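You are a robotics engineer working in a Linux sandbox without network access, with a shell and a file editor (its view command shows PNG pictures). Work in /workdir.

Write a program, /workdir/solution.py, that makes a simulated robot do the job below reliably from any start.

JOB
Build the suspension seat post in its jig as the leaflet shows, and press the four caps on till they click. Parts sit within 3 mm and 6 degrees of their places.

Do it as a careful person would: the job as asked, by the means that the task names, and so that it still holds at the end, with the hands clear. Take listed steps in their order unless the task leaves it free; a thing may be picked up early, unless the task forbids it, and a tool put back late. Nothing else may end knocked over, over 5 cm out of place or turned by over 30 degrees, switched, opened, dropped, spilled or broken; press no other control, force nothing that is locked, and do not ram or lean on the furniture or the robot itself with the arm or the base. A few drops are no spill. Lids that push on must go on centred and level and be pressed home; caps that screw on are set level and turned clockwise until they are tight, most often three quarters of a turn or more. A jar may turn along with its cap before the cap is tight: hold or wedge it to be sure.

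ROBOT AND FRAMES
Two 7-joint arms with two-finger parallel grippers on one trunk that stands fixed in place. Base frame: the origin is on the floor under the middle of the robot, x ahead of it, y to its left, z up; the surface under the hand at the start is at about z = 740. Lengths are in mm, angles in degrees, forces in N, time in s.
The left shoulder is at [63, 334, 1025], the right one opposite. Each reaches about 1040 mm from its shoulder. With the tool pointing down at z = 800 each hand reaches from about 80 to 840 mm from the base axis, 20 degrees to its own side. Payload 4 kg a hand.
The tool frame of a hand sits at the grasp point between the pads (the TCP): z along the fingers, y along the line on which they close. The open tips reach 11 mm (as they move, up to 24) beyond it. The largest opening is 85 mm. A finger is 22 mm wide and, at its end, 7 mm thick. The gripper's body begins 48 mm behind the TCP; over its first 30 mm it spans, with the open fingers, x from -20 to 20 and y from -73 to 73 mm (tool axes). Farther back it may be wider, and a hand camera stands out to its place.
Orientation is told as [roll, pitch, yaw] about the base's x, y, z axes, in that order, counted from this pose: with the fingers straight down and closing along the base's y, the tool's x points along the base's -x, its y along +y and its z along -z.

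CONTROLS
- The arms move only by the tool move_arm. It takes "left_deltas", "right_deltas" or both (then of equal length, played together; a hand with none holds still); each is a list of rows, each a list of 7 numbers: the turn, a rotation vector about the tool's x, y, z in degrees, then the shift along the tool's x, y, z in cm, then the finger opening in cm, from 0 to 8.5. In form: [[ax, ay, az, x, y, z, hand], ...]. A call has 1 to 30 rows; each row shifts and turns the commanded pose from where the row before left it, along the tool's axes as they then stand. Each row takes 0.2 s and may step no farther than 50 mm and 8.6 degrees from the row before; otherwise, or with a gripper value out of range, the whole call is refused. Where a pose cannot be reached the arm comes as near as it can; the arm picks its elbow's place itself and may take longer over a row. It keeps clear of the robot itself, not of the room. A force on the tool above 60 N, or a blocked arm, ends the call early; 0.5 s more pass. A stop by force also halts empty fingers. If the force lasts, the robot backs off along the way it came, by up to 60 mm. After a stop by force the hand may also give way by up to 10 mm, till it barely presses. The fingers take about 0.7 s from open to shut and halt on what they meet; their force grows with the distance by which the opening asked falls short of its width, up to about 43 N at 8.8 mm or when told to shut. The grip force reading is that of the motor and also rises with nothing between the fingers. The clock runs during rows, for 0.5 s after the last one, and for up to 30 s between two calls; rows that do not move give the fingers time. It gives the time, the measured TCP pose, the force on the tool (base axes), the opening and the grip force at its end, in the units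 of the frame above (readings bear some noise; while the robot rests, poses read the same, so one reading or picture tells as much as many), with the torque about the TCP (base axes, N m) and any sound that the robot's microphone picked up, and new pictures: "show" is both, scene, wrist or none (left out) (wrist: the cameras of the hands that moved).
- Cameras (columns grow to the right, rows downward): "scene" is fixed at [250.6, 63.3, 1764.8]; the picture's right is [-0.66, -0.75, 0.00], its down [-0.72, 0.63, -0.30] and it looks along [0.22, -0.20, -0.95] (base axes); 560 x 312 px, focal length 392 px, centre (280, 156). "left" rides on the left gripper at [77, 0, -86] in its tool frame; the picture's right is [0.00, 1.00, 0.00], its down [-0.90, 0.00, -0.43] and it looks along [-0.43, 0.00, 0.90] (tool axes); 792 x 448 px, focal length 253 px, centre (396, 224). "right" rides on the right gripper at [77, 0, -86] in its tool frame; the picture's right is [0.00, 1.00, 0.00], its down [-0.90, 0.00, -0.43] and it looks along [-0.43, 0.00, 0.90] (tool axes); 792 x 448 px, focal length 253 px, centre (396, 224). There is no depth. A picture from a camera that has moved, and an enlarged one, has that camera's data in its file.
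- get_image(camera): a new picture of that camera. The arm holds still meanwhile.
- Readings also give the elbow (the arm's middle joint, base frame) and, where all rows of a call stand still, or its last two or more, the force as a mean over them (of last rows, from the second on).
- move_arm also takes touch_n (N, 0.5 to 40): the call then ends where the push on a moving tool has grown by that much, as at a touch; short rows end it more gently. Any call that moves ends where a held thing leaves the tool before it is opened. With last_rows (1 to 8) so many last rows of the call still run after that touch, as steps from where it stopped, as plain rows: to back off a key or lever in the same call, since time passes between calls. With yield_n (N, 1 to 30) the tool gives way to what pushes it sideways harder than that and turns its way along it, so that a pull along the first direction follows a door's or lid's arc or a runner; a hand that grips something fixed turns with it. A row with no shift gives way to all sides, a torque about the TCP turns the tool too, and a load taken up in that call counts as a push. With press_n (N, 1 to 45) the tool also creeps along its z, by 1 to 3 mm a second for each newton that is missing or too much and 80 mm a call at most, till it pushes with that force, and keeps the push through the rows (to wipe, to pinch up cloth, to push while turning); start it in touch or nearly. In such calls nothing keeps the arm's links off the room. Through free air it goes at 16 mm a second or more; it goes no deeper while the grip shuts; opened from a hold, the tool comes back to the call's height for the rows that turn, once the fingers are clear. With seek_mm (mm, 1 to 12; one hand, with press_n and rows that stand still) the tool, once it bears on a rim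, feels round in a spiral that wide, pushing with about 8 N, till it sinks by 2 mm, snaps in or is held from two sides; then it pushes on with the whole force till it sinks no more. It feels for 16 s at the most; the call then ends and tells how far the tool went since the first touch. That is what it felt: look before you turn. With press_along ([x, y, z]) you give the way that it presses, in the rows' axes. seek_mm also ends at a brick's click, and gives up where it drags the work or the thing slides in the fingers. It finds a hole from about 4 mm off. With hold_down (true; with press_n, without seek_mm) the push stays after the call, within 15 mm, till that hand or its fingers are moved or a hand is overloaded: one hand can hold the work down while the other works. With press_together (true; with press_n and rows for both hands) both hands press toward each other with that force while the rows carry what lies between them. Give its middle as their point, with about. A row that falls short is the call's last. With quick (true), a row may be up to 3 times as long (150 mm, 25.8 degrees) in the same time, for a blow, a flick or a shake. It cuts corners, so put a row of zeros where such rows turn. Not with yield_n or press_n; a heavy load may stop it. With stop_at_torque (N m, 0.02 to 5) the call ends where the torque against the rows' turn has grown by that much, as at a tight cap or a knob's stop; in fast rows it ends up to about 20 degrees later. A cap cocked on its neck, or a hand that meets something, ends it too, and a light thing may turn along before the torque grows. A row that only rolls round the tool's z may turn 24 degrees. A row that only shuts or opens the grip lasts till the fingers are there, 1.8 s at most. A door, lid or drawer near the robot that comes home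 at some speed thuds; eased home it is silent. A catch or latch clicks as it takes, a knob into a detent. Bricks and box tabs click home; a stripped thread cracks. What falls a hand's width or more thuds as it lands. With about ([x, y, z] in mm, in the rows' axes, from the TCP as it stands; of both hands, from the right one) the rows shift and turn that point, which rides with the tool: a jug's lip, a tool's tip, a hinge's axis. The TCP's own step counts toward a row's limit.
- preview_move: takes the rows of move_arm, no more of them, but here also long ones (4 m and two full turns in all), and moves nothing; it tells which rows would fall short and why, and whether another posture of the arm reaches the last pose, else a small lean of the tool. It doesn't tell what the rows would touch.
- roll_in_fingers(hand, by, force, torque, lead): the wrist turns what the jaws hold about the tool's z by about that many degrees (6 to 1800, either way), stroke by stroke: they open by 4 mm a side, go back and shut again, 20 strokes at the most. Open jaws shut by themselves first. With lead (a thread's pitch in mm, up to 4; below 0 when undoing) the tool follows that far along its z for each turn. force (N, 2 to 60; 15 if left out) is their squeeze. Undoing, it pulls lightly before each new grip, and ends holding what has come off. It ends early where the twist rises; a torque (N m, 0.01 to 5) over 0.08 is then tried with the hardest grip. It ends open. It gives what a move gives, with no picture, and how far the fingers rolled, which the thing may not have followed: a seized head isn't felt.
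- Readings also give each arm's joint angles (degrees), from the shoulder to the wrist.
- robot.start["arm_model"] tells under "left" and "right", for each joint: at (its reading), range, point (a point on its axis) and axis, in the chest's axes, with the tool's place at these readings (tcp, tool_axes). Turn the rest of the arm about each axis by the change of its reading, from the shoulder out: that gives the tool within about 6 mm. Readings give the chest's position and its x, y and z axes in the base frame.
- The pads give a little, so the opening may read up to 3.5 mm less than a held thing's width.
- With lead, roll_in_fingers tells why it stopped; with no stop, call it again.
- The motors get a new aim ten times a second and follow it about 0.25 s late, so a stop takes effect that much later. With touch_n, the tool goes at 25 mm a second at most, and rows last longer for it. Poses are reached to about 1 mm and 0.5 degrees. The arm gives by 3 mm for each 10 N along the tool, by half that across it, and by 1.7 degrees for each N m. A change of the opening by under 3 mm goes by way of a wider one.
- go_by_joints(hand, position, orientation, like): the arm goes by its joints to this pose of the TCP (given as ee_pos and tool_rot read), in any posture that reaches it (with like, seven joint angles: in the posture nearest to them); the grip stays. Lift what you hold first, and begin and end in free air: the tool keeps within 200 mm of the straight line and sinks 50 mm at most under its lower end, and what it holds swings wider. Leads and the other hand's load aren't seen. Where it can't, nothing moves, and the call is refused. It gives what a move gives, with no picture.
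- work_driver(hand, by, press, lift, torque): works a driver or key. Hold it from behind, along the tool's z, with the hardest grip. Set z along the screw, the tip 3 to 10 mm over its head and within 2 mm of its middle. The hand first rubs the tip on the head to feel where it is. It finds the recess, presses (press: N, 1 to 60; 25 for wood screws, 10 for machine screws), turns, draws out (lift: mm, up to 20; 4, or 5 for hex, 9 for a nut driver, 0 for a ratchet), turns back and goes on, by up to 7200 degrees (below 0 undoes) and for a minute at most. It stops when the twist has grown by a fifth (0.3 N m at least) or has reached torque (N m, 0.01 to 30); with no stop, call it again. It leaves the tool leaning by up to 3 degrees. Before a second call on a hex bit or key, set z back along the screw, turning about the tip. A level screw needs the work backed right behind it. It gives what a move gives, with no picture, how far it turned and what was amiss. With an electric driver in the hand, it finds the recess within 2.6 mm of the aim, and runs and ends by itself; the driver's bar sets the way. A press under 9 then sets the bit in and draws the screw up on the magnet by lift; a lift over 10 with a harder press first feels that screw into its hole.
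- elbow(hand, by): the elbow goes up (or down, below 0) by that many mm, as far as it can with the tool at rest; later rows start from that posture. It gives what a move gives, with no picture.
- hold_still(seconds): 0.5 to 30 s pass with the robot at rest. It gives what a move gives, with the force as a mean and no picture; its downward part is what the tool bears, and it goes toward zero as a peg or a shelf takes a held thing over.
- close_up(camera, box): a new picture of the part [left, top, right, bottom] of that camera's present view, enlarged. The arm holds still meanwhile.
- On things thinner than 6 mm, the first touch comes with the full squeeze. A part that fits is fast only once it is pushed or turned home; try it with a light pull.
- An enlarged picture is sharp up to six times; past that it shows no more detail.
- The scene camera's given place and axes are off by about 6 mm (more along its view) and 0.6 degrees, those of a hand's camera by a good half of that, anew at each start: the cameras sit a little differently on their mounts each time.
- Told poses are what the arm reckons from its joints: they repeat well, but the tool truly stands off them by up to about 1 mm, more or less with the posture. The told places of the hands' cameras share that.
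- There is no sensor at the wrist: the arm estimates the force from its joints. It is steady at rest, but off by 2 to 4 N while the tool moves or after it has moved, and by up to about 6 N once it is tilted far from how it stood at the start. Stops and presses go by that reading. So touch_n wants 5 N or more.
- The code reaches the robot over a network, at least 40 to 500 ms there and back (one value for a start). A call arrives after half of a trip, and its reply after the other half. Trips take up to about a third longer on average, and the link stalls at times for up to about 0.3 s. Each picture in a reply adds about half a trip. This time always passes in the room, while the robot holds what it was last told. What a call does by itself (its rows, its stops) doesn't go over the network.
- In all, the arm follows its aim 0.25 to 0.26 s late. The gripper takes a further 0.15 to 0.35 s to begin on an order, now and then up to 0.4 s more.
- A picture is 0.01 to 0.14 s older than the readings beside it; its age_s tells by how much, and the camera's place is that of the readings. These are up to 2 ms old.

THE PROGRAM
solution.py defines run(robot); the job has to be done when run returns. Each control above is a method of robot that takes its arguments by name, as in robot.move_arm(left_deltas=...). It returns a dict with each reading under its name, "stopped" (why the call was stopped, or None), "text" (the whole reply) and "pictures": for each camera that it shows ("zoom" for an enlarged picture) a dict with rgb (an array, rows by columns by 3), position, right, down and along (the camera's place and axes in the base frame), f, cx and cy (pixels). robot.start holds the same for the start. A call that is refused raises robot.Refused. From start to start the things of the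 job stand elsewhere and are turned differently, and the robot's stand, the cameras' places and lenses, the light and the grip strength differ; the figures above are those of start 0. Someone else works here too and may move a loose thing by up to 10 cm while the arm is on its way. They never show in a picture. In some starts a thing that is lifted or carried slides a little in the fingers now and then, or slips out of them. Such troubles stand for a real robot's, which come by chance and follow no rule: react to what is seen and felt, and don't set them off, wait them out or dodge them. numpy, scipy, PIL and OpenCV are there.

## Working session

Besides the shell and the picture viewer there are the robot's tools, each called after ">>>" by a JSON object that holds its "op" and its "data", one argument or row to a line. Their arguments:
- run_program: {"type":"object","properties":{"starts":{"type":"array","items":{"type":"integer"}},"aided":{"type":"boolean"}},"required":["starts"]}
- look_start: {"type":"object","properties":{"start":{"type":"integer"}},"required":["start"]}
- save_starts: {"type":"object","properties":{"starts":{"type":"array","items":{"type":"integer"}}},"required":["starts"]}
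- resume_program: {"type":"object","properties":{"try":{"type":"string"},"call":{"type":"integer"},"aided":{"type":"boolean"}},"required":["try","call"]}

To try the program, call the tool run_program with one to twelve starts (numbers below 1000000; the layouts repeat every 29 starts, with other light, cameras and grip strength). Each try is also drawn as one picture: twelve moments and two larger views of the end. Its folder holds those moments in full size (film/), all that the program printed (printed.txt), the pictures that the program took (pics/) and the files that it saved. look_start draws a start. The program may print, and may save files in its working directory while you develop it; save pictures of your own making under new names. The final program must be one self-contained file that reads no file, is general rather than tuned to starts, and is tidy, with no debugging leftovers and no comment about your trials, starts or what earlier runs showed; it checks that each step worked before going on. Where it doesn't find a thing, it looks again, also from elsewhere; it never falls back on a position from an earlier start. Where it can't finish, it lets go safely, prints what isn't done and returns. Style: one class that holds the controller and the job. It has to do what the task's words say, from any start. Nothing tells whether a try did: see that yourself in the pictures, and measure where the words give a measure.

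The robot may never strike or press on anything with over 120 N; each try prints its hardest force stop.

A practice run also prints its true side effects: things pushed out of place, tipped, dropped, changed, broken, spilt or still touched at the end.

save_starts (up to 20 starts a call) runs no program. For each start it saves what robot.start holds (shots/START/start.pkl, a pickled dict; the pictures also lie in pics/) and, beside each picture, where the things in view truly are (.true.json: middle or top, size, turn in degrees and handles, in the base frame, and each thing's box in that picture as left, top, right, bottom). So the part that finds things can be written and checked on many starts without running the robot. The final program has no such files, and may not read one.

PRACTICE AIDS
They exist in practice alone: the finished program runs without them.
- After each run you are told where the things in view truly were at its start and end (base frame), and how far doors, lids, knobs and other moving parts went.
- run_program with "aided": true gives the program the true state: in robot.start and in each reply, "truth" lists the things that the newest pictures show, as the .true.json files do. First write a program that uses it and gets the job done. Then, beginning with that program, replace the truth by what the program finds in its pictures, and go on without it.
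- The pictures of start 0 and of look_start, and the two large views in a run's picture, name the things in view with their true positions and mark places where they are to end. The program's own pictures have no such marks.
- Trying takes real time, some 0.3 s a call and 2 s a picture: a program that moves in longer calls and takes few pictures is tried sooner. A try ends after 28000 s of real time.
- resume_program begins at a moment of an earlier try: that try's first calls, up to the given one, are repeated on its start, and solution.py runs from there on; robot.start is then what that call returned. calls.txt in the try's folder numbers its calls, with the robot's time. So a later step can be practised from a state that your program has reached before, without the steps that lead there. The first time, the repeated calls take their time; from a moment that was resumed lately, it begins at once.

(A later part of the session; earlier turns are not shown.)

>>> {"op": "run_program", "data": {
  "starts": [4,12,23,25,11,14,16,20,22,21],
  "aided": true
}}

```text
start 4: the program ran to its end; ended at 2382 s after 1142 calls; force stops 0; side effects: none; picture: runs/014_start4/film.png
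truly, at the start (base frame, mm): pivot pin middle [234.0, 153.0, 745.0], turned -145.0 degrees; red link middle [435.0, -225.0, 763.0], turned -90.0 degrees; pivot pin middle [495.0, -150.0, 777.0], turned -49.0 degrees; red link middle [480.0, -225.0, 763.0], turned -90.0 degrees; pivot pin middle [622.0, -192.0, 765.0], turned 95.0 degrees; red link middle [525.0, -225.0, 763.0], turned -90.0 degrees; pivot pin middle [318.0, -265.0, 777.0], turned -35.0 degrees; red link middle [570.0, -225.0, 763.0], turned -90.0 degrees; seat post middle [530.0, 125.0, 773.0], turned -90.0 degrees; saddle cradle middle [530.0, -90.0, 773.0], turned 90.0 degrees; rubber damper middle [501.0, 375.0, 758.0], turned -51.0 degrees; pin cap middle [302.0, 410.0, 749.0], turned 19.0 degrees; pin cap middle [296.0, 280.0, 758.0], turned -153.0 degrees; pin cap middle [446.0, 377.0, 746.0], turned 130.0 degrees; pin cap middle [435.0, 317.0, 758.0], turned -7.0 degrees; post jig middle [380.0, 68.0, 768.0], turned -90.0 degrees
truly, at the end (base frame, mm): pivot pin middle [420.0, -54.0, 784.0], turned -56.0 degrees; red link middle [357.0, -23.0, 769.0], turned -64.0 degrees; pivot pin middle [341.0, 10.0, 784.0], turned 0.0 degrees; red link middle [404.0, -22.0, 769.0], turned -64.0 degrees; pivot pin middle [371.0, -54.0, 784.0], turned 69.0 degrees; red link middle [356.0, -22.0, 802.0], turned -65.0 degrees; pivot pin middle [390.0, 10.0, 784.0], turned 10.0 degrees; red link middle [385.0, -37.0, 799.0], turned -65.0 degrees; seat post middle [365.0, 125.0, 784.0], turned -89.0 degrees; saddle cradle middle [396.0, -61.0, 784.0], turned 91.0 degrees; rubber damper middle [381.0, -23.0, 783.0], turned 129.0 degrees; pin cap middle [302.0, 410.0, 749.0], turned 19.0 degrees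; pin cap middle [296.0, 280.0, 758.0], turned -153.0 degrees; pin cap middle [446.0, 377.0, 746.0], turned 130.0 degrees; pin cap middle [435.0, 317.0, 758.0], turned -7.0 degrees
Step 4: the pin slipped out of the fingers.
Step 8: the cradle slipped out of the fingers.
Step 10: the link slipped out of the fingers.
Step 10: the link does not go into its place.
Step 10: the link does not go into its place.
Step 10: the link slipped out of the fingers.
Step 11: no loose link is to be found.
Step 11: no loose link is to be found.
Step 11: no loose link is to be found.
Step 11: no loose link is to be found.
Step 11: no loose link is to be found.
Step 11: no loose link is to be found.
Step 11: no loose link is to be found.
Step 11: no loose link is to be found.
Step 11: no loose link is to be found.
Step 11: no loose link is to be found.
Step 11: no loose link is to be found.
Step 11: no loose link is to be found.
Not finished: the link could not be fitted. Still to be fitted: link, cap, cap, cap, cap.

start 12: the program ran to its end; ended at 754 s after 360 calls; force stops 0; side effects: none; picture: runs/014_start12/film.png
truly, at the start (base frame, mm): pivot pin middle [238.0, -103.0, 777.0], turned -160.0 degrees; red link middle [385.0, -275.0, 763.0], turned -90.0 degrees; pivot pin middle [404.0, -361.0, 777.0], turned 30.0 degrees; red link middle [430.0, -275.0, 763.0], turned -90.0 degrees; pivot pin middle [537.0, -196.0, 777.0], turned 124.0 degrees; red link middle [475.0, -275.0, 763.0], turned -90.0 degrees; pivot pin middle [529.0, -373.0, 777.0], turned 162.0 degrees; red link middle [520.0, -275.0, 763.0], turned -90.0 degrees; seat post middle [480.0, 75.0, 773.0], turned -90.0 degrees; saddle cradle middle [480.0, -140.0, 773.0], turned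 90.0 degrees; rubber damper middle [330.0, 321.0, 759.0], turned 176.0 degrees; pin cap middle [544.0, 246.0, 758.0], turned -25.0 degrees; pin cap middle [200.0, 16.0, 746.0], turned -56.0 degrees; pin cap middle [563.0, 170.0, 746.0], turned -102.0 degrees; pin cap middle [322.0, 385.0, 746.0], turned 74.0 degrees; post jig middle [330.0, 18.0, 768.0], turned -90.0 degrees
truly, at the end (base frame, mm): pivot pin middle [321.0, -104.0, 784.0], turned -145.0 degrees; red link middle [307.0, -72.0, 769.0], turned -65.0 degrees; pivot pin middle [292.0, -40.0, 784.0], turned 90.0 degrees; red link middle [307.0, -72.0, 799.0], turned -65.0 degrees; pivot pin middle [370.0, -104.0, 784.0], turned 125.0 degrees; red link middle [355.0, -72.0, 799.0], turned -64.0 degrees; pivot pin middle [340.0, -40.0, 784.0], turned -153.0 degrees; red link middle [354.0, -72.0, 769.0], turned -64.0 degrees; seat post middle [316.0, 75.0, 784.0], turned -90.0 degrees; saddle cradle middle [346.0, -111.0, 784.0], turned 91.0 degrees; rubber damper middle [331.0, -72.0, 783.0], turned -6.0 degrees; pin cap middle [292.0, -40.0, 808.0], turned -71.0 degrees; pin cap middle [370.0, -104.0, 808.0], turned 27.0 degrees; pin cap middle [321.0, -104.0, 808.0], turned -148.0 degrees; pin cap middle [339.0, -40.0, 808.0], turned 14.0 degrees
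Step 15: the cap slipped out of the fingers.
Step 15: the cap slipped out of the fingers.
The seat post is built and its four caps are on.

start 23: the program ran to its end; ended at 741 s after 319 calls; force stops 0; side effects: none; picture: runs/014_start23/film.png
truly, at the start (base frame, mm): pivot pin middle [546.0, -167.0, 777.0], turned -95.0 degrees; red link middle [385.0, -275.0, 763.0], turned -90.0 degrees; pivot pin middle [246.0, -301.0, 777.0], turned -57.0 degrees; red link middle [430.0, -275.0, 763.0], turned -90.0 degrees; pivot pin middle [579.0, -256.0, 765.0], turned 27.0 degrees; red link middle [475.0, -275.0, 763.0], turned -90.0 degrees; pivot pin middle [547.0, -75.0, 777.0], turned 97.0 degrees; red link middle [520.0, -275.0, 763.0], turned -90.0 degrees; seat post middle [525.0, 154.0, 766.0], turned 86.0 degrees; saddle cradle middle [480.0, -140.0, 773.0], turned 90.0 degrees; rubber damper middle [285.0, 335.0, 752.0], turned 117.0 degrees; pin cap middle [239.0, 125.0, 758.0], turned 133.0 degrees; pin cap middle [384.0, 332.0, 746.0], turned 144.0 degrees; pin cap middle [325.0, 211.0, 758.0], turned -97.0 degrees; pin cap middle [455.0, 133.0, 758.0], turned 25.0 degrees; post leaflet middle [727.0, -2.0, 873.0], turned -97.0 degrees
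truly, at the end (base frame, mm): pivot pin middle [369.0, -104.0, 784.0], turned -110.0 degrees; red link middle [306.0, -72.0, 769.0], turned -65.0 degrees; red link middle [307.0, -72.0, 799.0], turned -65.0 degrees; pivot pin middle [322.0, -104.0, 784.0], turned -33.0 degrees; red link middle [355.0, -72.0, 799.0], turned -65.0 degrees; pivot pin middle [292.0, -40.0, 784.0], turned 82.0 degrees; red link middle [354.0, -72.0, 769.0], turned -65.0 degrees; seat post middle [316.0, 75.0, 784.0], turned -90.0 degrees; saddle cradle middle [346.0, -111.0, 784.0], turned 91.0 degrees; rubber damper middle [330.0, -72.0, 783.0], turned 117.0 degrees; pin cap middle [369.0, -104.0, 808.0], turned 164.0 degrees; pin cap middle [339.0, -40.0, 808.0], turned 89.0 degrees; pin cap middle [292.0, -40.0, 808.0], turned -112.0 degrees; pin cap middle [322.0, -104.0, 808.0], turned -4.0 degrees
Step 8: the cradle slipped out of the fingers.
Step 13: the fingers did not close on the cap.
The seat post is built and its four caps are on.

start 25: the program ran to its end; ended at 962 s after 418 calls; force stops 0; side effects: none; picture: runs/014_start25/film.png
truly, at the start (base frame, mm): pivot pin middle [576.0, -138.0, 777.0], turned -102.0 degrees; red link middle [435.0, -225.0, 763.0], turned -90.0 degrees; pivot pin middle [355.0, -255.0, 777.0], turned -118.0 degrees; red link middle [480.0, -225.0, 763.0], turned -90.0 degrees; pivot pin middle [642.0, -22.0, 747.0], turned 85.0 degrees; red link middle [525.0, -225.0, 763.0], turned -90.0 degrees; pivot pin middle [253.0, -106.0, 747.0], turned -74.0 degrees; red link middle [570.0, -225.0, 763.0], turned -90.0 degrees; seat post middle [530.0, 125.0, 773.0], turned -90.0 degrees; saddle cradle middle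 [530.0, -90.0, 773.0], turned 90.0 degrees; rubber damper middle [471.0, 399.0, 752.0], turned 107.0 degrees; pin cap middle [638.0, 226.0, 746.0], turned -68.0 degrees; pin cap middle [536.0, 370.0, 746.0], turned -97.0 degrees; pin cap middle [318.0, 257.0, 758.0], turned 28.0 degrees; pin cap middle [321.0, 327.0, 758.0], turned -45.0 degrees; post jig middle [380.0, 68.0, 768.0], turned -90.0 degrees
truly, at the end (base frame, mm): pivot pin middle [419.0, -54.0, 784.0], turned -101.0 degrees; red link middle [356.0, -22.0, 769.0], turned -65.0 degrees; red link middle [404.0, -22.0, 769.0], turned -65.0 degrees; pivot pin middle [390.0, 10.0, 784.0], turned 164.0 degrees; red link middle [405.0, -22.0, 799.0], turned -65.0 degrees; red link middle [356.0, -23.0, 799.0], turned -66.0 degrees; seat post middle [365.0, 126.0, 784.0], turned -90.0 degrees; saddle cradle middle [395.0, -61.0, 784.0], turned 90.0 degrees; rubber damper middle [380.0, -23.0, 783.0], turned -43.0 degrees; pin cap middle [419.0, -54.0, 808.0], turned 33.0 degrees; pin cap middle [371.0, -54.0, 808.0], turned -157.0 degrees; pin cap middle [390.0, 10.0, 808.0], turned 13.0 degrees; pin cap middle [342.0, 10.0, 808.0], turned -76.0 degrees
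The seat post is built and its four caps are on.

start 11: the program ran to its end; ended at 636 s after 326 calls; force stops 0; side effects: none; picture: runs/014_start11/film.png
truly, at the start (base frame, mm): pivot pin middle [721.0, -241.0, 765.0], turned 33.0 degrees; red link middle [535.0, -225.0, 763.0], turned -90.0 degrees; pivot pin middle [514.0, -131.0, 777.0], turned -53.0 degrees; red link middle [580.0, -225.0, 763.0], turned -90.0 degrees; pivot pin middle [390.0, 40.0, 777.0], turned -84.0 degrees; red link middle [625.0, -225.0, 763.0], turned -90.0 degrees; pivot pin middle [405.0, -294.0, 777.0], turned -159.0 degrees; red link middle [670.0, -225.0, 763.0], turned -90.0 degrees; seat post middle [630.0, 125.0, 773.0], turned -90.0 degrees; saddle cradle middle [630.0, -90.0, 773.0], turned 90.0 degrees; rubber damper middle [502.0, 383.0, 752.0], turned -155.0 degrees; pin cap middle [340.0, 319.0, 749.0], turned 100.0 degrees; pin cap middle [607.0, 336.0, 758.0], turned 5.0 degrees; pin cap middle [753.0, 290.0, 749.0], turned -89.0 degrees; pin cap middle [731.0, 0.0, 746.0], turned -135.0 degrees; post jig middle [480.0, 68.0, 768.0], turned -90.0 degrees
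truly, at the end (base frame, mm): pivot pin middle [519.0, -54.0, 784.0], turned 63.0 degrees; red link middle [456.0, -23.0, 769.0], turned -65.0 degrees; pivot pin middle [442.0, 9.0, 784.0], turned -54.0 degrees; red link middle [504.0, -22.0, 769.0], turned -65.0 degrees; pivot pin middle [490.0, 10.0, 784.0], turned -83.0 degrees; red link middle [504.0, -22.0, 799.0], turned -65.0 degrees; pivot pin middle [472.0, -54.0, 784.0], turned -143.0 degrees; red link middle [456.0, -23.0, 799.0], turned -65.0 degrees; seat post middle [465.0, 125.0, 784.0], turned -90.0 degrees; saddle cradle middle [496.0, -61.0, 784.0], turned 90.0 degrees; rubber damper middle [481.0, -22.0, 783.0], turned -154.0 degrees; pin cap middle [519.0, -54.0, 808.0], turned 161.0 degrees; pin cap middle [442.0, 9.0, 808.0], turned -39.0 degrees; pin cap middle [472.0, -55.0, 808.0], turned 37.0 degrees; pin cap middle [490.0, 10.0, 808.0], turned -135.0 degrees
The seat post is built and its four caps are on.

start 14: the program ran to its end; ended at 685 s after 303 calls; force stops 0; side effects: none; picture: runs/014_start14/film.png
truly, at the start (base frame, mm): pivot pin middle [220.0, -110.0, 765.0], turned 93.0 degrees; red link middle [385.0, -175.0, 763.0], turned -90.0 degrees; pivot pin middle [594.0, -260.0, 747.0], turned 93.0 degrees; red link middle [430.0, -175.0, 763.0], turned -90.0 degrees; pivot pin middle [282.0, -240.0, 777.0], turned -91.0 degrees; red link middle [475.0, -175.0, 763.0], turned -90.0 degrees; pivot pin middle [538.0, 10.0, 777.0], turned -8.0 degrees; red link middle [520.0, -175.0, 763.0], turned -90.0 degrees; seat post middle [480.0, 175.0, 773.0], turned -90.0 degrees; saddle cradle middle [480.0, -40.0, 773.0], turned 90.0 degrees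; rubber damper middle [483.0, 376.0, 764.0], turned -54.0 degrees; pin cap middle [322.0, 472.0, 746.0], turned -135.0 degrees; pin cap middle [241.0, 131.0, 758.0], turned -29.0 degrees; pin cap middle [543.0, 319.0, 758.0], turned 98.0 degrees; pin cap middle [232.0, 316.0, 758.0], turned 134.0 degrees; post leaflet middle [737.0, 108.0, 873.0], turned -81.0 degrees
truly, at the end (base frame, mm): red link middle [306.0, 28.0, 769.0], turned -65.0 degrees; pivot pin middle [321.0, -4.0, 784.0], turned -115.0 degrees; red link middle [354.0, 28.0, 769.0], turned -65.0 degrees; red link middle [355.0, 28.0, 799.0], turned -65.0 degrees; pivot pin middle [369.0, -4.0, 784.0], turned -23.0 degrees; red link middle [307.0, 28.0, 799.0], turned -65.0 degrees; seat post middle [316.0, 175.0, 784.0], turned -90.0 degrees; saddle cradle middle [346.0, -10.0, 784.0], turned 91.0 degrees; rubber damper middle [331.0, 28.0, 783.0], turned -175.0 degrees; pin cap middle [292.0, 60.0, 808.0], turned 151.0 degrees; pin cap middle [369.0, -4.0, 808.0], turned -32.0 degrees; pin cap middle [339.0, 60.0, 808.0], turned 53.0 degrees; pin cap middle [321.0, -4.0, 808.0], turned 104.0 degrees; yellow cloth middle [626.0, 532.0, 758.0], its own corners [[510.0, 494.0, 741.0], [601.0, 527.0, 741.0], [744.0, 626.0, 741.0], [637.0, 486.0, 795.0]], 21% lying open
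The seat post is built and its four caps are on.

start 16: the program ran to its end; ended at 571 s after 302 calls; force stops 0; side effects: none; picture: runs/014_start16/film.png
truly, at the start (base frame, mm): pivot pin middle [519.0, -317.0, 777.0], turned 168.0 degrees; red link middle [435.0, -225.0, 763.0], turned -90.0 degrees; pivot pin middle [299.0, -254.0, 777.0], turned 94.0 degrees; red link middle [480.0, -225.0, 763.0], turned -90.0 degrees; pivot pin middle [637.0, 8.0, 747.0], turned 86.0 degrees; red link middle [525.0, -225.0, 763.0], turned -90.0 degrees; pivot pin middle [293.0, -201.0, 777.0], turned 123.0 degrees; red link middle [570.0, -225.0, 763.0], turned -90.0 degrees; seat post middle [530.0, 125.0, 773.0], turned -90.0 degrees; saddle cradle middle [530.0, -90.0, 773.0], turned 90.0 degrees; rubber damper middle [501.0, 352.0, 764.0], turned 65.0 degrees; pin cap middle [635.0, 295.0, 746.0], turned 53.0 degrees; pin cap middle [294.0, 422.0, 746.0], turned 43.0 degrees; pin cap middle [488.0, 424.0, 746.0], turned -32.0 degrees; pin cap middle [379.0, 331.0, 758.0], turned -27.0 degrees; post jig middle [380.0, 68.0, 768.0], turned -90.0 degrees
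truly, at the end (base frame, mm): pivot pin middle [420.0, -54.0, 784.0], turned 123.0 degrees; red link middle [404.0, -22.0, 769.0], turned -65.0 degrees; pivot pin middle [342.0, 10.0, 784.0], turned 108.0 degrees; red link middle [356.0, -22.0, 799.0], turned -65.0 degrees; pivot pin middle [390.0, 10.0, 784.0], turned 0.0 degrees; red link middle [405.0, -22.0, 799.0], turned -65.0 degrees; pivot pin middle [371.0, -54.0, 784.0], turned 138.0 degrees; red link middle [356.0, -22.0, 769.0], turned -65.0 degrees; seat post middle [366.0, 126.0, 784.0], turned -90.0 degrees; saddle cradle middle [396.0, -61.0, 784.0], turned 90.0 degrees; rubber damper middle [380.0, -22.0, 783.0], turned 5.0 degrees; pin cap middle [420.0, -54.0, 808.0], turned 6.0 degrees; pin cap middle [390.0, 10.0, 808.0], turned 72.0 degrees; pin cap middle [371.0, -54.0, 808.0], turned -93.0 degrees; pin cap middle [342.0, 10.0, 808.0], turned -45.0 degrees
The seat post is built and its four caps are on.

start 20: the program ran to its end; ended at 830 s after 422 calls; force stops 0; side effects: none; picture: runs/014_start20/film.png
truly, at the start (base frame, mm): pivot pin middle [617.0, -169.0, 777.0], turned -64.0 degrees; red link middle [585.0, -275.0, 763.0], turned -90.0 degrees; pivot pin middle [741.0, -345.0, 777.0], turned -146.0 degrees; red link middle [630.0, -275.0, 763.0], turned -90.0 degrees; pivot pin middle [617.0, 92.0, 777.0], turned 20.0 degrees; red link middle [675.0, -275.0, 763.0], turned -90.0 degrees; pivot pin middle [434.0, 36.0, 777.0], turned 67.0 degrees; red link middle [720.0, -275.0, 763.0], turned -90.0 degrees; seat post middle [680.0, 75.0, 773.0], turned -90.0 degrees; saddle cradle middle [680.0, -139.0, 773.0], turned 90.0 degrees; rubber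 damper middle [672.0, 347.0, 752.0], turned -62.0 degrees; pin cap middle [530.0, 214.0, 758.0], turned 60.0 degrees; pin cap middle [422.0, 338.0, 746.0], turned 142.0 degrees; pin cap middle [787.0, 256.0, 746.0], turned 7.0 degrees; pin cap middle [393.0, 274.0, 746.0], turned 73.0 degrees; post work board middle [590.0, -50.0, 750.0], turned -90.0 degrees
truly, at the end (base frame, mm): pivot pin middle [569.0, -104.0, 784.0], turned 57.0 degrees; red link middle [506.0, -73.0, 769.0], turned -65.0 degrees; pivot pin middle [521.0, -104.0, 784.0], turned -116.0 degrees; red link middle [553.0, -72.0, 769.0], turned -64.0 degrees; pivot pin middle [491.0, -41.0, 784.0], turned 8.0 degrees; red link middle [554.0, -72.0, 799.0], turned -65.0 degrees; pivot pin middle [539.0, -40.0, 784.0], turned 74.0 degrees; red link middle [506.0, -73.0, 799.0], turned -64.0 degrees; seat post middle [514.0, 75.0, 784.0], turned -89.0 degrees; saddle cradle middle [545.0, -111.0, 784.0], turned 91.0 degrees; rubber damper middle [530.0, -72.0, 783.0], turned -77.0 degrees; pin cap middle [491.0, -41.0, 808.0], turned 23.0 degrees; pin cap middle [569.0, -104.0, 808.0], turned -160.0 degrees; pin cap middle [539.0, -40.0, 808.0], turned -22.0 degrees; pin cap middle [521.0, -104.0, 808.0], turned 154.0 degrees
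Step 7: the fingers did not close on the cap.
The seat post is built and its four caps are on.

start 22: the program ran to its end; ended at 2196 s after 861 calls; force stops 0; side effects: none; picture: runs/014_start22/film.png
truly, at the start (base frame, mm): pivot pin middle [456.0, -287.0, 777.0], turned -9.0 degrees; red link middle [535.0, -325.0, 763.0], turned -90.0 degrees; pivot pin middle [741.0, -338.0, 765.0], turned 78.0 degrees; red link middle [580.0, -325.0, 763.0], turned -90.0 degrees; pivot pin middle [593.0, -140.0, 777.0], turned -3.0 degrees; red link middle [625.0, -325.0, 763.0], turned -90.0 degrees; pivot pin middle [537.0, -247.0, 777.0], turned 9.0 degrees; red link middle [670.0, -325.0, 763.0], turned -90.0 degrees; seat post middle [630.0, 25.0, 773.0], turned -90.0 degrees; saddle cradle middle [630.0, -190.0, 773.0], turned 90.0 degrees; rubber damper middle [720.0, 225.0, 752.0], turned -176.0 degrees; pin cap middle [390.0, 84.0, 758.0], turned 130.0 degrees; pin cap middle [439.0, 341.0, 746.0], turned 55.0 degrees; pin cap middle [337.0, -42.0, 746.0], turned 142.0 degrees; pin cap middle [755.0, 130.0, 746.0], turned -126.0 degrees; post jig middle [480.0, -32.0, 768.0], turned -90.0 degrees
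truly, at the end (base frame, mm): pivot pin middle [474.0, -84.0, 771.0], turned 70.0 degrees; red link middle [535.0, -327.0, 763.0], turned -90.0 degrees; pivot pin middle [522.0, -154.0, 784.0], turned 94.0 degrees; red link middle [581.0, -325.0, 763.0], turned -90.0 degrees; pivot pin middle [486.0, -139.0, 771.0], turned 141.0 degrees; red link middle [626.0, -325.0, 763.0], turned -90.0 degrees; pivot pin middle [598.0, -34.0, 759.0], turned 131.0 degrees; red link middle [671.0, -325.0, 763.0], turned -90.0 degrees; seat post middle [631.0, 25.0, 773.0], turned -90.0 degrees; saddle cradle middle [631.0, -189.0, 773.0], turned 90.0 degrees; rubber damper middle [720.0, 225.0, 752.0], turned -176.0 degrees; pin cap middle [391.0, 84.0, 758.0], turned 130.0 degrees; pin cap middle [439.0, 341.0, 746.0], turned 55.0 degrees; pin cap middle [337.0, -42.0, 746.0], turned 142.0 degrees; pin cap middle [755.0, 130.0, 746.0], turned -126.0 degrees
Step 2: the pin is not in its place.
Step 2: the pin does not go into its place.
Step 2: the pin is not in its place.
Step 2: the pin does not go into its place.
Step 2: the pin does not go into its place.
Step 2: the pin does not go into its place.
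Step 2: the pin does not go into its place.
Step 2: the pin does not go into its place.
Step 2: the pin is not in its place.
Step 2: the fingers met something above the pin.
Step 5: the link does not go into its place.
Step 5: the link does not go into its place.
Step 5: the link does not go into its place.
Step 5: the link does not go into its place.
Step 5: the link does not go into its place.
Step 5: the link does not go into its place.
Step 5: the link does not go into its place.
Step 5: the link does not go into its place.
Step 5: the link does not go into its place.
Step 5: the link does not go into its place.
Step 5: the link does not go into its place.
Step 5: the link does not go into its place.
Not finished: the link could not be fitted. Still to be fitted: link, link, post, cradle, damper, link, link, cap, cap, cap, cap.

start 21: the program ran to its end; ended at 757 s after 335 calls; force stops 0; side effects: none; picture: runs/014_start21/film.png
truly, at the start (base frame, mm): pivot pin middle [481.0, -89.0, 777.0], turned 105.0 degrees; red link middle [385.0, -275.0, 763.0], turned -90.0 degrees; pivot pin middle [283.0, -234.0, 777.0], turned -17.0 degrees; red link middle [430.0, -275.0, 763.0], turned -90.0 degrees; pivot pin middle [246.0, -356.0, 777.0], turned -38.0 degrees; red link middle [475.0, -275.0, 763.0], turned -90.0 degrees; pivot pin middle [548.0, -186.0, 777.0], turned 99.0 degrees; red link middle [520.0, -275.0, 763.0], turned -90.0 degrees; seat post middle [480.0, 75.0, 773.0], turned -90.0 degrees; saddle cradle middle [480.0, -140.0, 773.0], turned 90.0 degrees; rubber damper middle [467.0, 290.0, 764.0], turned -6.0 degrees; pin cap middle [270.0, 339.0, 746.0], turned 125.0 degrees; pin cap middle [334.0, 373.0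, 746.0], turned 163.0 degrees; pin cap middle [378.0, 211.0, 758.0], turned -78.0 degrees; pin cap middle [274.0, 201.0, 758.0], turned -157.0 degrees; post jig middle [330.0, 18.0, 768.0], turned -90.0 degrees
truly, at the end (base frame, mm): pivot pin middle [370.0, -104.0, 784.0], turned 75.0 degrees; red link middle [306.0, -72.0, 769.0], turned -65.0 degrees; red link middle [306.0, -71.0, 799.0], turned -65.0 degrees; red link middle [355.0, -71.0, 799.0], turned -65.0 degrees; pivot pin middle [292.0, -39.0, 784.0], turned 127.0 degrees; red link middle [355.0, -72.0, 769.0], turned -65.0 degrees; seat post middle [316.0, 76.0, 784.0], turned -90.0 degrees; saddle cradle middle [346.0, -110.0, 784.0], turned 90.0 degrees; rubber damper middle [330.0, -71.0, 783.0], turned -81.0 degrees; pin cap middle [322.0, -103.0, 808.0], turned -62.0 degrees; pin cap middle [370.0, -104.0, 808.0], turned -167.0 degrees; pin cap middle [292.0, -39.0, 808.0], turned -155.0 degrees; pin cap middle [340.0, -40.0, 808.0], turned -172.0 degrees
The seat post is built and its four caps are on.
```

```bash
cd /workdir; ls; ls runs | tail -30; wc -l src/*; cat src/e_job.py
```

```text
__pycache__
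data
dev
pics
runs
shots
solution.py
src
start0
tab.py
011_start41
011_start43
011_start45
011_start51
011_start52
011_start53
011_start54
011_start57
012_start1
012_start29
012_start37
012_start56
013_start1
013_start12
013_start23
013_start25
013_start27
013_start4
013_start8
013_start9
014_start11
014_start12
014_start14
014_start16
014_start20
014_start21
014_start22
014_start23
014_start25
014_start4
  289 src/a_geometry.py
  220 src/b_vision.py
  207 src/c_search.py
  250 src/d_motion.py
  523 src/e_job.py
 1489 total


# ---------------------------------------------------------------- the job

class SeatPostBuilder:
    """Controls the arms and builds the post. A step that goes wrong raises RuntimeError."""

    def __init__(self, robot):
        self.robot = robot
        self.now = robot.start
        self.opening = dict.fromkeys(SIDE, 85.)
        self.lens = {hand: robot.start['pictures'][hand] for hand in SIDE}
        self.mount = {hand: inv(self.tool(hand)) @ told_camera(self.lens[hand]) for hand in SIDE}
        self.jig = {}          # the jig's pose as each arm reckons it
        self.hand = None       # the arm at work; the other one is parked
        self.held = None       # the part in its fingers
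        self.leaflet = None
        self.clutter = []
        self.loose = []        # parts seen lying about, the clearest first
        self.refuted = []      # sightings that a close look did not bear out
        self.hints = []        # places near which a part went astray
        self.failed = []       # tool poses of grips that came to nothing
        self.built = set()     # the steps that are done
        self.clicked = False

    # ------------------------------------------------------------ moving

    def tool(self, hand=None):
        hand = hand or self.hand
        return tool_pose(self.now[hand + '_ee_pos'], *self.now[hand + '_tool_rot'][::-1])

    def width(self):
        return self.now[self.hand + '_gripper_width']

    def last_joint(self, hand):
        return self.now[hand + '_joint angles'][6]

    def send(self, steps, **options):
        """One move of the arm at work, given as small twists in the tool's frame."""
        opening = self.opening[self.hand] / 10
        rows = [[*map(float, np.r_[np.degrees(x[3:]), x[:3] / 10, opening])] for x in steps]
        self.now = self.robot.move_arm(**{self.hand + '_deltas': rows}, **options)
        heard = [line for line in self.now['text'].splitlines() if line.startswith('heard')]
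        self.clicked |= any(word in line for line in heard for word in ('snap', 'click'))
        if self.held and self.width() < GRIPS[self.held.kind].width - 6:
            part, self.held = self.held, None
            self.hints.append(middle(part.kind, self.tool() @ part.hold))
            raise RuntimeError(f'the {part.kind} slipped out of the fingers')
        if self.now['stopped'] and not options:
            raise RuntimeError(f'the arm was stopped: {self.now["stopped"]}')

    def follow(self, poses, step=None, **options):
        """Moves the tool through poses; with options it may stop short of the last."""
        while poses:
            path = [self.tool()] + subdivide(self.tool(), poses, step or (33 if self.held else 45))
            self.send([untwist(inv(a) @ b) for a, b in zip(path[:30], path[1:])], **options)
            poses = [] if self.now['stopped'] else path[31:]

    def reach(self, poses):
        """Follows poses through free air and makes sure that the tool is at the last one."""
        self.follow(poses)
        shift, turn = apart(self.tool(), poses[-1])
        if shift > 12 or turn > 6:
            raise RuntimeError('the arm does not reach its aim')
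        if shift > .7 or turn > .5:
            self.follow(poses[-1:])

    def travel(self, T, exact=True):
        """Goes over all that stands in the way to a pose, or if not exact, to as low as is safe."""
        cloud = [HAND_SKIN, finger_cloud(20, round(max(20, self.opening[self.hand], self.width())))]
        if self.held:
            cloud += solids(self.held.kind, self.held.hold)
        start = to_polar(self.hand, self.tool(), self.last_joint(self.hand))
        end = to_polar(self.hand, T, joints(self.hand, T)[0][6])
        heights = widen(height_map(self.obstacles()), 14) + 17
        poses = route(self.hand, start, end, heights, np.vstack(cloud))
        if exact:
            self.reach(poses + [T])
        else:
            self.follow(poses)

    def lower(self, T, step, force):
        """Goes down to a pose until it touches; tells how far above it the tool stopped."""
        self.follow([T], step, touch_n=force)
        return self.tool()[2, 3] - T[2, 3]

    def press(self, force, **options):
        down = [*map(float, -self.tool()[2, :3])]
        self.send(np.zeros((5, 6)), press_n=force, press_along=down, **options)

    def set_fingers(self, opening):
        self.opening[self.hand] = opening
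        self.send(np.zeros((1, 6)))

    def let_go(self):
        width, self.held = self.width(), None
        self.set_fingers(min(85, width + RELEASE_BY + 1))

    def use(self, hand):
        """Makes an arm the one at work, after parking the other."""
        if self.hand not in (hand, None):
            self.travel(PARKING[self.hand])
        self.hand = hand

    def nearest_hand(self, at):
        return min(SIDE, key=lambda hand: norm(at - SHOULDER[hand]) - 100 * (hand == self.hand))

    def unfold(self):
        """Brings both arms from any posture to their parking places, elbows up."""
        waiting = ['right', 'left']
        for hand in waiting * 2:
            T = PARKING[hand]
            try:
                if hand in waiting:
                    self.now = self.robot.go_by_joints(
                        hand=hand, position=T[:3, 3].tolist(), like=joints(hand, T)[0].tolist(),
                        orientation=angles(T @ DOWNWARD)[::-1].tolist())
                    waiting.remove(hand)
            except self.robot.Refused:
                continue
        for self.hand in waiting:
            self.travel(PARKING[self.hand])

    # ------------------------------------------------------------ what is where

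    def frame(self):
        return self.jig.get(self.hand, next(iter(self.jig.values())))

    def assembly(self):
        return [body for step in self.built
                for body in solids(STEPS[step][0], self.frame() @ STEPS[step][1])]

    def fixed(self):
        return [put(self.frame(), body) for body in SLABS + FIXTURES + FENCES] + self.assembly()

    def obstacles(self, but=None):
        bodies = self.fixed() + self.clutter if self.jig else []
        for kind in NEEDED:
            bodies += [body for rank, part in enumerate(self.parts(kind))
                       if part is not but and (part.score > .6 or rank < self.missing(kind))
                       for body in solids(kind, part.pose)]
        return bodies + (solids('leaflet', self.leaflet) if self.leaflet is not None else [])

    def ground(self):
        return widen(height_map(self.fixed()), -2)

    def parts(self, kind):
        return [part for part in self.loose if part.kind == kind]

    def forget(self, part):
        self.loose = [other for other in self.loose if other is not part]

    def missing(self, kind):
        return NEEDED[kind] - sum(STEPS[step][0] == kind for step in self.built)

    # ------------------------------------------------------------ looking

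    def picture(self, at, span):
        """A view from the working hand, enlarged to so many mm round a point."""
        lens, tool = self.lens[self.hand], self.tool()
        camera, size = tool @ self.mount[self.hand], np.array(np.shape(lens['rgb'])[1::-1])
        q = put(inv(camera), at)
        box = np.round(size * np.clip(lens['f'] * span / q[2] / size[0], 1 / 6, 1))
        corner = np.array([lens['cx'], lens['cy']]) + lens['f'] * q[:2] / q[2] - box / 2
        corner = np.clip(np.round(corner), 0, size - box)
        reply = self.robot.close_up(camera=self.hand, box=[*map(int, np.r_[corner, corner + box])])
        fingers = [put(tool, block(*part)) for part in finger_boxes(self.width())]
        view = make_view(reply['pictures']['zoom'], camera, q[2], fingers)
        view.tool, view.hand = tool, self.hand
        return view

    def look_from(self, at, yaw, height, slant, span):
        """Brings the camera to a height over a point, set back by a slant, and takes a picture."""
        T = tool_pose(put(pose(at, yaw), [height * np.tan(np.radians(slant)) - 77, 0, height - 86]),
                      yaw)
        polar = eased(to_polar(self.hand, T, joints(self.hand, T)[0][6]))
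        self.travel(from_polar(self.hand, polar), exact=False)
        return self.picture(at, span)

    def find_board(self):
        """The jig's rough pose: from the first pictures, or else from others, taken higher up."""
        views = [make_view(picture, told_camera(picture), 400)
                 for picture in self.robot.start['pictures'].values()]
        for hand in ('left', 'right', None):
            score, jig = find_board(views)
            if score > .7:
                return jig
            if hand:
                self.use(hand)
                yaw = -90 * SIDE[hand]
                views.append(self.look_from((450, -200 * SIDE[hand], TABLE_Z), yaw, 460, 10, 2000))
        raise RuntimeError('the work board is not to be seen')

    def sweep(self, hand):
        """Pictures of this arm's half of the table, from its far end to the jig."""
        self.use(hand)
        jig, side = self.frame(), -SIDE[hand]
        return [self.look_from(put(jig, [80, 22 + side * y, -14]), angles(jig)[0] + side * 90,
                               400, 9, 570) for y in (400, 240, 80)]

    def calibrate(self, far_view):
        """Finds the hand camera's true place, and the jig's, from five views of the jig."""
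        hand, side = self.hand, -SIDE[self.hand]
        score, T = locate_jig(far_view, self.frame())
        sightings = [(far_view, T)] if score > .45 else []
        jig = pose((*T[:2, 3], JIG_Z), angles(T)[0]) if sightings else self.frame()
        swing = to_polar(hand, jig, 0)[1]
        for yaw, height, slant in (100, 200, 20), (180, 260, 25), (180, 170, 8), (260, 200, 20):
            view = self.look_from(jig[:3, 3], swing + side * yaw, height, slant, height * 1.25)
            score, T = locate_jig(view, jig)
            sightings += [(view, T)] if score > .45 else []
        if len(sightings) < 3:
            raise RuntimeError('the jig is not to be seen clearly')
        self.mount[hand], self.jig[hand] = calibrate(sightings, self.mount[hand], jig)

    def get_ready(self):
        """Finds the jig, the leaflet's stand and the parts."""
        self.unfold()
        self.jig = dict(rough=self.find_board())
        views, wide = [], []
        for hand in ('left', 'right'):
            views += self.sweep(hand)
            wide.append(self.picture(self.frame()[:3, 3], 5000))
            self.calibrate(views[-1])
            self.jig.pop('rough', None)
        for view in views + wide:
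            view.camera = view.tool @ self.mount[view.hand]
        score, leaflet = find_leaflet(wide, self.frame())
        self.leaflet = leaflet if score > .4 else None
        self.take_stock(views)

    def take_stock(self, views, thorough=False):
        """Searches pictures for parts, the large ones first; if thorough, for known ones too."""
        ground = self.ground()
        for view in views:
            register(view, self.jig[view.hand])
            self.clutter += clutter(view)
        for kinds, view in product(SEARCH_ORDER, views):
            sure = [part for part in self.loose
                    if part.score > SHAPES[part.kind].likely + .25 * (part.kind in ROUND)]
            known = self.assembly()
            known += [body for part in sure for body in solids(part.kind, part.pose)]
            if self.leaflet is not None:
                known += solids('leaflet', refine([view], 'leaflet', self.leaflet,
                                                  (3, 3, .3, .1, .1, .5), (6, 3, 2))[1])
            counted = [] if thorough else [part.kind for part in sure]
            kinds = [kind for kind in kinds if counted.count(kind) < self.missing(kind)]
            found = search(view, kinds, self.jig[view.hand], ground, known) if kinds else []
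            self.loose = merge(self.loose, [part for part in found if part.score > .6 or all(
                norm(middle(part.kind, part.pose) - at) > 12 for at in self.refuted)])

    def search_near(self, at, thorough=False):
        """Looks anew at the surroundings of a point, from two sides."""
        at = np.r_[at[:2], BOARD_Z]
        self.use(self.nearest_hand(at))
        swing = to_polar(self.hand, pose(at), 0)[1]
        self.take_stock([self.look_from(at, swing - SIDE[self.hand] * yaw, 290, 14, 480)
                         for yaw in (120, 210)], thorough)

    def search_spots(self, near):
        """Points all over the open table, the nearest first."""
        spots = put(self.frame(), list(product((0, 190, 380), range(-480, 600, 200), [-14])))
        spots = spots[height_at(widen(height_map(self.obstacles()), 30), spots) < BOARD_Z + 90]
        return sorted(spots, key=lambda spot: norm(spot - near))

    def inspect(self, part, plan):
        """Measures a loose part from close by, from two sides unless it stands plainly.

        Tells whether it is there; if not, it is forgotten.
        """
        kind, ground, at = part.kind, self.ground(), middle(part.kind, part.pose)
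        self.use(plan.hand if plan else self.nearest_hand(at))
        swing = to_polar(self.hand, pose(at), 0)[1]
        yaw = angles(plan.tool @ DOWNWARD)[0] if plan else swing - 140 * SIDE[self.hand]
        span, radius = 4 * SHAPES[kind].span + 70, SHAPES[kind].span / 2 + 12
        height, least = {'pin': 205, 'post': 215}.get(kind, 190), max(.46, SHAPES[kind].likely)
        views = [self.look_from(at, yaw, height, 5 if kind == 'post' else 21, span)]
        score, T = best_fit(views, kind, at, radius, ground)
        around = height_at(ground, (middle(kind, T) if score else at) + SURROUNDINGS)
        if score < least + .1 or lean(T) > 2 or kind in ROUND and np.ptp(around) > 3:
            turn = np.copysign(70, -SIDE[self.hand] * self.last_joint(self.hand))
            views.append(self.look_from(at, yaw + turn, height, 21, span))
            score, T = max((best_fit(order, kind, at, radius, ground)
                            for order in (views, views[::-1])), key=lambda fit: fit[0])
        if score > least and any(stands_out(view, kind, T) for view in views):
            part.pose, part.score = tidied(kind, T), max(score, .7)
            self.loose = merge(self.loose, [])
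            return True
        self.forget(part)
        self.refuted.append(at)
        if part.score > .5:
            self.hints.append(at)
        return False

    def in_the_way(self, step):
        """The loose parts that a step's part would lie on or shut in."""
        kind, place = STEPS[step]
        taken = widen(height_map(solids(kind, self.frame() @ place)), 14)
        return [part for part in self.loose if part.score > .5 and part.kind != 'post' and np.any(
            height_at(taken, np.vstack(solids(part.kind, part.pose))) > TABLE_Z)]

    def choose(self, step):
        """The next part to move for a step, as measured by the arm that takes it, and a plan."""
        kind, blocked, spots = STEPS[step][0], [], None
        for _ in range(40):
            parts = [part for part in self.in_the_way(step) + self.parts(kind)
                     if all(part is not other for other in blocked)]
            if self.hints:
                self.search_near(self.hints.pop(), thorough=True)
            elif parts:
                part = parts[0]
                if not self.inspect(part, self.plan(part, step)):
                    continue
                plan = self.plan(part, step)
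                if plan and plan.hand != self.hand:
                    plan = self.inspect(part, plan) and self.plan(part, step, [self.hand])
                if plan:
                    return part, plan
                blocked.append(part)
            elif len(self.parts(kind)) >= self.missing(kind):
                raise RuntimeError(f'the fingers have no room at the {kind}')
            else:
                spots = self.search_spots(self.tool()[:3, 3]) if spots is None else spots
                if not spots:
                    break
                self.search_near(spots.pop(0))
        raise RuntimeError(f'no loose {kind} is to be found')

    # ------------------------------------------------------------ handling

    def plan(self, part, step, hands=SIDE):
        """The best grip for bringing a part to its place, or else to where it is easier to take."""
        kind, place = part.kind, STEPS[step][1]
        room = make_room(self.obstacles(but=part) + TRUNK)
        part.pose = tidied(kind, part.pose)
        spots = free_spots(self.frame(), room.fingers[0], middle(kind, part.pose),
                           32 if kind in ROUND else 50)
        ways = [None] if kind == STEPS[step][0] else []
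        ways += [tilt for tilt, _ in SHAPES[kind].attitudes if kind != 'post']
        best = None
        for tilt, hand in product(ways, hands):
            extra = (0 if tilt is None else 70 + tilt) + 15 * (hand != self.hand)
            if best and best.cost < extra + 20:
                continue
            goals = (self.jig[hand] @ place @ spins(kind) if tilt is None
                     else rests(hand, kind, tilt, spots, room))
            plan = plan_pick(hand, part, goals, room, self.last_joint(hand), self.failed,
                             tilt is not None)
            if plan and (not best or plan.cost + extra < best.cost):
                best, plan.cost = plan, plan.cost + extra
        return best

    def take(self, part, plan):
        """Closes the fingers on a loose part."""
        grip = GRIPS[part.kind]
        self.opening[self.hand] = grip.width + plan.opening
        self.travel(raised(plan.tool, 42))
        if self.lower(plan.tool, 5, 8) > 2.5:
            self.hints.append(middle(part.kind, part.pose))
            raise RuntimeError(f'the fingers met something above the {part.kind}')
        if self.now['stopped']:
            self.follow([raised(self.tool(), .8)])
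        self.set_fingers(0)
        if not -4 < self.width() - grip.width < 2.5:
            self.set_fingers(grip.width + plan.opening)
            self.inspect(part, plan)
            raise RuntimeError(f'the fingers did not close on the {part.kind}')
        miss = (inv(self.tool()) @ plan.tool @ plan.hold - plan.hold)[:3, 3]
        self.forget(part)
        self.held = Record(kind=part.kind, hold=pose(miss * [1, 0, 1]) @ plan.hold,
                           origin=part.pose, grip=plan.tool)

    def line_up(self, goal):
        """Carries the held part to just above a pose and measures how it sits in the fingers."""
        held = self.held
        outline = np.vstack(solids(held.kind, goal))
        clear = np.max(height_at(widen(height_map(self.obstacles()), 6), outline) - outline[:, 2])
        self.travel(raised(goal @ inv(held.hold), clear + 14))
        span = 2 * SHAPES[held.kind].span + 115
        view = self.picture(middle(held.kind, self.tool() @ held.hold), span)
        held.hold = locate_held(view, held.kind, held.hold)
        return view, clear + 6

    def set_down(self, tool):
        """Lowers the held part toward a tool pose till it stands, and lets go."""
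        kind, hold = self.held.kind, self.held.hold
        self.lower(raised(tool, -4), 2, 6)
        if self.now['stopped']:
            self.follow([raised(self.tool(), .5)])
        self.let_go()
        self.loose.insert(0, Record(kind=kind, pose=tool @ hold, score=1))
        self.follow([raised(self.tool(), 45)], 15)

    def put_aside(self, goal):
        """Leaves the held part at a pose on the board."""
        self.line_up(goal)
        tool = goal @ inv(self.held.hold)
        self.reach([raised(tool, 12)])
        self.set_down(tool)

    def put_back(self):
        """Returns the held part to where it was taken from."""
        held = self.held
        shift = middle(held.kind, held.origin) - middle(held.kind, held.grip @ held.hold)
        tool = pose(shift) @ held.grip
        self.travel(raised(tool, 20))
        self.set_down(tool)

    def insert(self, goal):
        """Lowers the held part into its place, and lets go once it or the fingertips are down."""
        kind = self.held.kind
        for attempt in range(3):
            view, clear = self.line_up(goal)
            hidden = self.assembly() + solids(kind, view.tool @ self.held.hold)
            jig = refine([without(view, cover(view, hidden, 4))], 'jig', self.frame(),
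                         (.5, .5, .2, .02, .02, .25), (1.5, .8))[1]
            tool = jig @ inv(self.frame()) @ goal @ inv(self.held.hold)
            tips = put(tool, finger_cloud(GRIPS[kind].width, GRIPS[kind].width))
            tool = raised(tool, max(0, goal[2, 3] - 1 - tips[:, 2].min()))
            self.reach([raised(tool, clear)])
            gap = self.lower(raised(tool, -5), 3, 7) - 5
            if gap > 3.5 and attempt and not self.clicked:
                self.press(12, seek_mm=4)
            elif kind == 'cap' and gap < 6:
                self.press(25)
            gap = self.tool()[2, 3] - tool[2, 3]
            if gap < 3.5 or self.clicked:
                self.let_go()
                return
            self.follow([raised(self.tool(), max(4, clear + 8 - gap))], 6)
        raise RuntimeError(f'the {kind} does not go into its place')

    def press_cap(self, goal):
        """Pushes on a cap with the shut fingertips; tells whether it is home."""
        yaw = angles(self.tool() @ DOWNWARD)[0]
        tool = tool_pose(put(goal, UP * (SHAPES['cap'].height + finger_reach(0))), yaw)
        self.opening[self.hand] = 0
        self.travel(raised(tool, 18))
        self.lower(raised(tool, -3), 2, 6)
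        self.press(40)
        home = self.clicked or abs(self.tool()[2, 3] - tool[2, 3]) < 1.2
        self.follow([raised(self.tool(), 25)])
        return home

    def is_seated(self, step):
        """Looks whether a part lies in its place, if need be from a second side."""
        kind, place = STEPS[step]
        goal, yaw = self.frame() @ place, angles(self.tool() @ DOWNWARD)[0]
        at = middle(kind, goal)
        for turn in 0, np.copysign(70, -SIDE[self.hand] * self.last_joint(self.hand)):
            view = self.look_from(at, yaw + turn, 180, 21, 4 * SHAPES[kind].span + 70)
            score, T = refine([view], kind, goal, (1, 1, .5, 1, 1, 1))
            if score > .4 and norm(middle(kind, T) - at) < 3:
                return True
        return False

    def confirm(self, step):
        """Counts a step as done or not by where its part lies; a cap has to be home, too."""
        kind, place = STEPS[step]
        done = self.is_seated(step)
        if kind == 'cap':
            done = self.clicked or done and self.press_cap(self.frame() @ place)
        self.built = self.built | {step} if done else self.built - {step}
        return done

    def advance(self, step):
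        """Takes a part, and either fits it or leaves it where it serves the next try better."""
        kind, place = STEPS[step]
        part, plan = self.choose(step)
        self.clicked = False
        self.failed.append(plan.tool)
        self.take(part, plan)
        if plan.rest:
            self.put_aside(plan.release @ plan.hold)
        else:
            self.insert(plan.release @ plan.hold)
            if not self.confirm(step):
                self.hints.append(put(self.frame(), place[:3, 3]))
                raise RuntimeError(f'the {kind} is not in its place')
        self.failed.pop()

    def recover(self, step):
        """Frees the hand; after a mishap at the jig, checks that step and the pins that stand free."""
        if self.held:
            self.put_back()
        elif any(norm((at - self.frame()[:3, 3])[:2]) < 110 for at in self.hints):
            free = [pin for pin in self.built if pin < 4 and 4 + pin % 2 not in self.built]
            for other in [step] + free:
                self.confirm(other)

    def build(self):
        self.get_ready()
        tries = [0] * len(STEPS)
        while len(self.built) < len(STEPS):
            step = min(set(range(len(STEPS))) - self.built)
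            tries[step] += 1
            if tries[step] > 12:
                raise RuntimeError(f'the {STEPS[step][0]} could not be fitted')
            try:
                built = set(self.built)
                self.recover(step)
                if built == self.built:
                    self.advance(step)
            except (RuntimeError, self.robot.Refused) as trouble:
                print(f'Step {step + 1}: {trouble}.')

    def run(self):
        try:
            self.build()
            print('The seat post is built and its four caps are on.')
        except (RuntimeError, self.robot.Refused) as trouble:
            left = ', '.join(kind for step, (kind, _) in enumerate(STEPS) if step not in self.built)
            print(f'Not finished: {trouble}. Still to be fitted: {left}.')
        try:
            if self.held:
                self.put_back()
            self.use(None)
        except (RuntimeError, self.robot.Refused) as trouble:
            print(f'The arm is not parked: {trouble}.')


def run(robot):
    SeatPostBuilder(robot).run()
```

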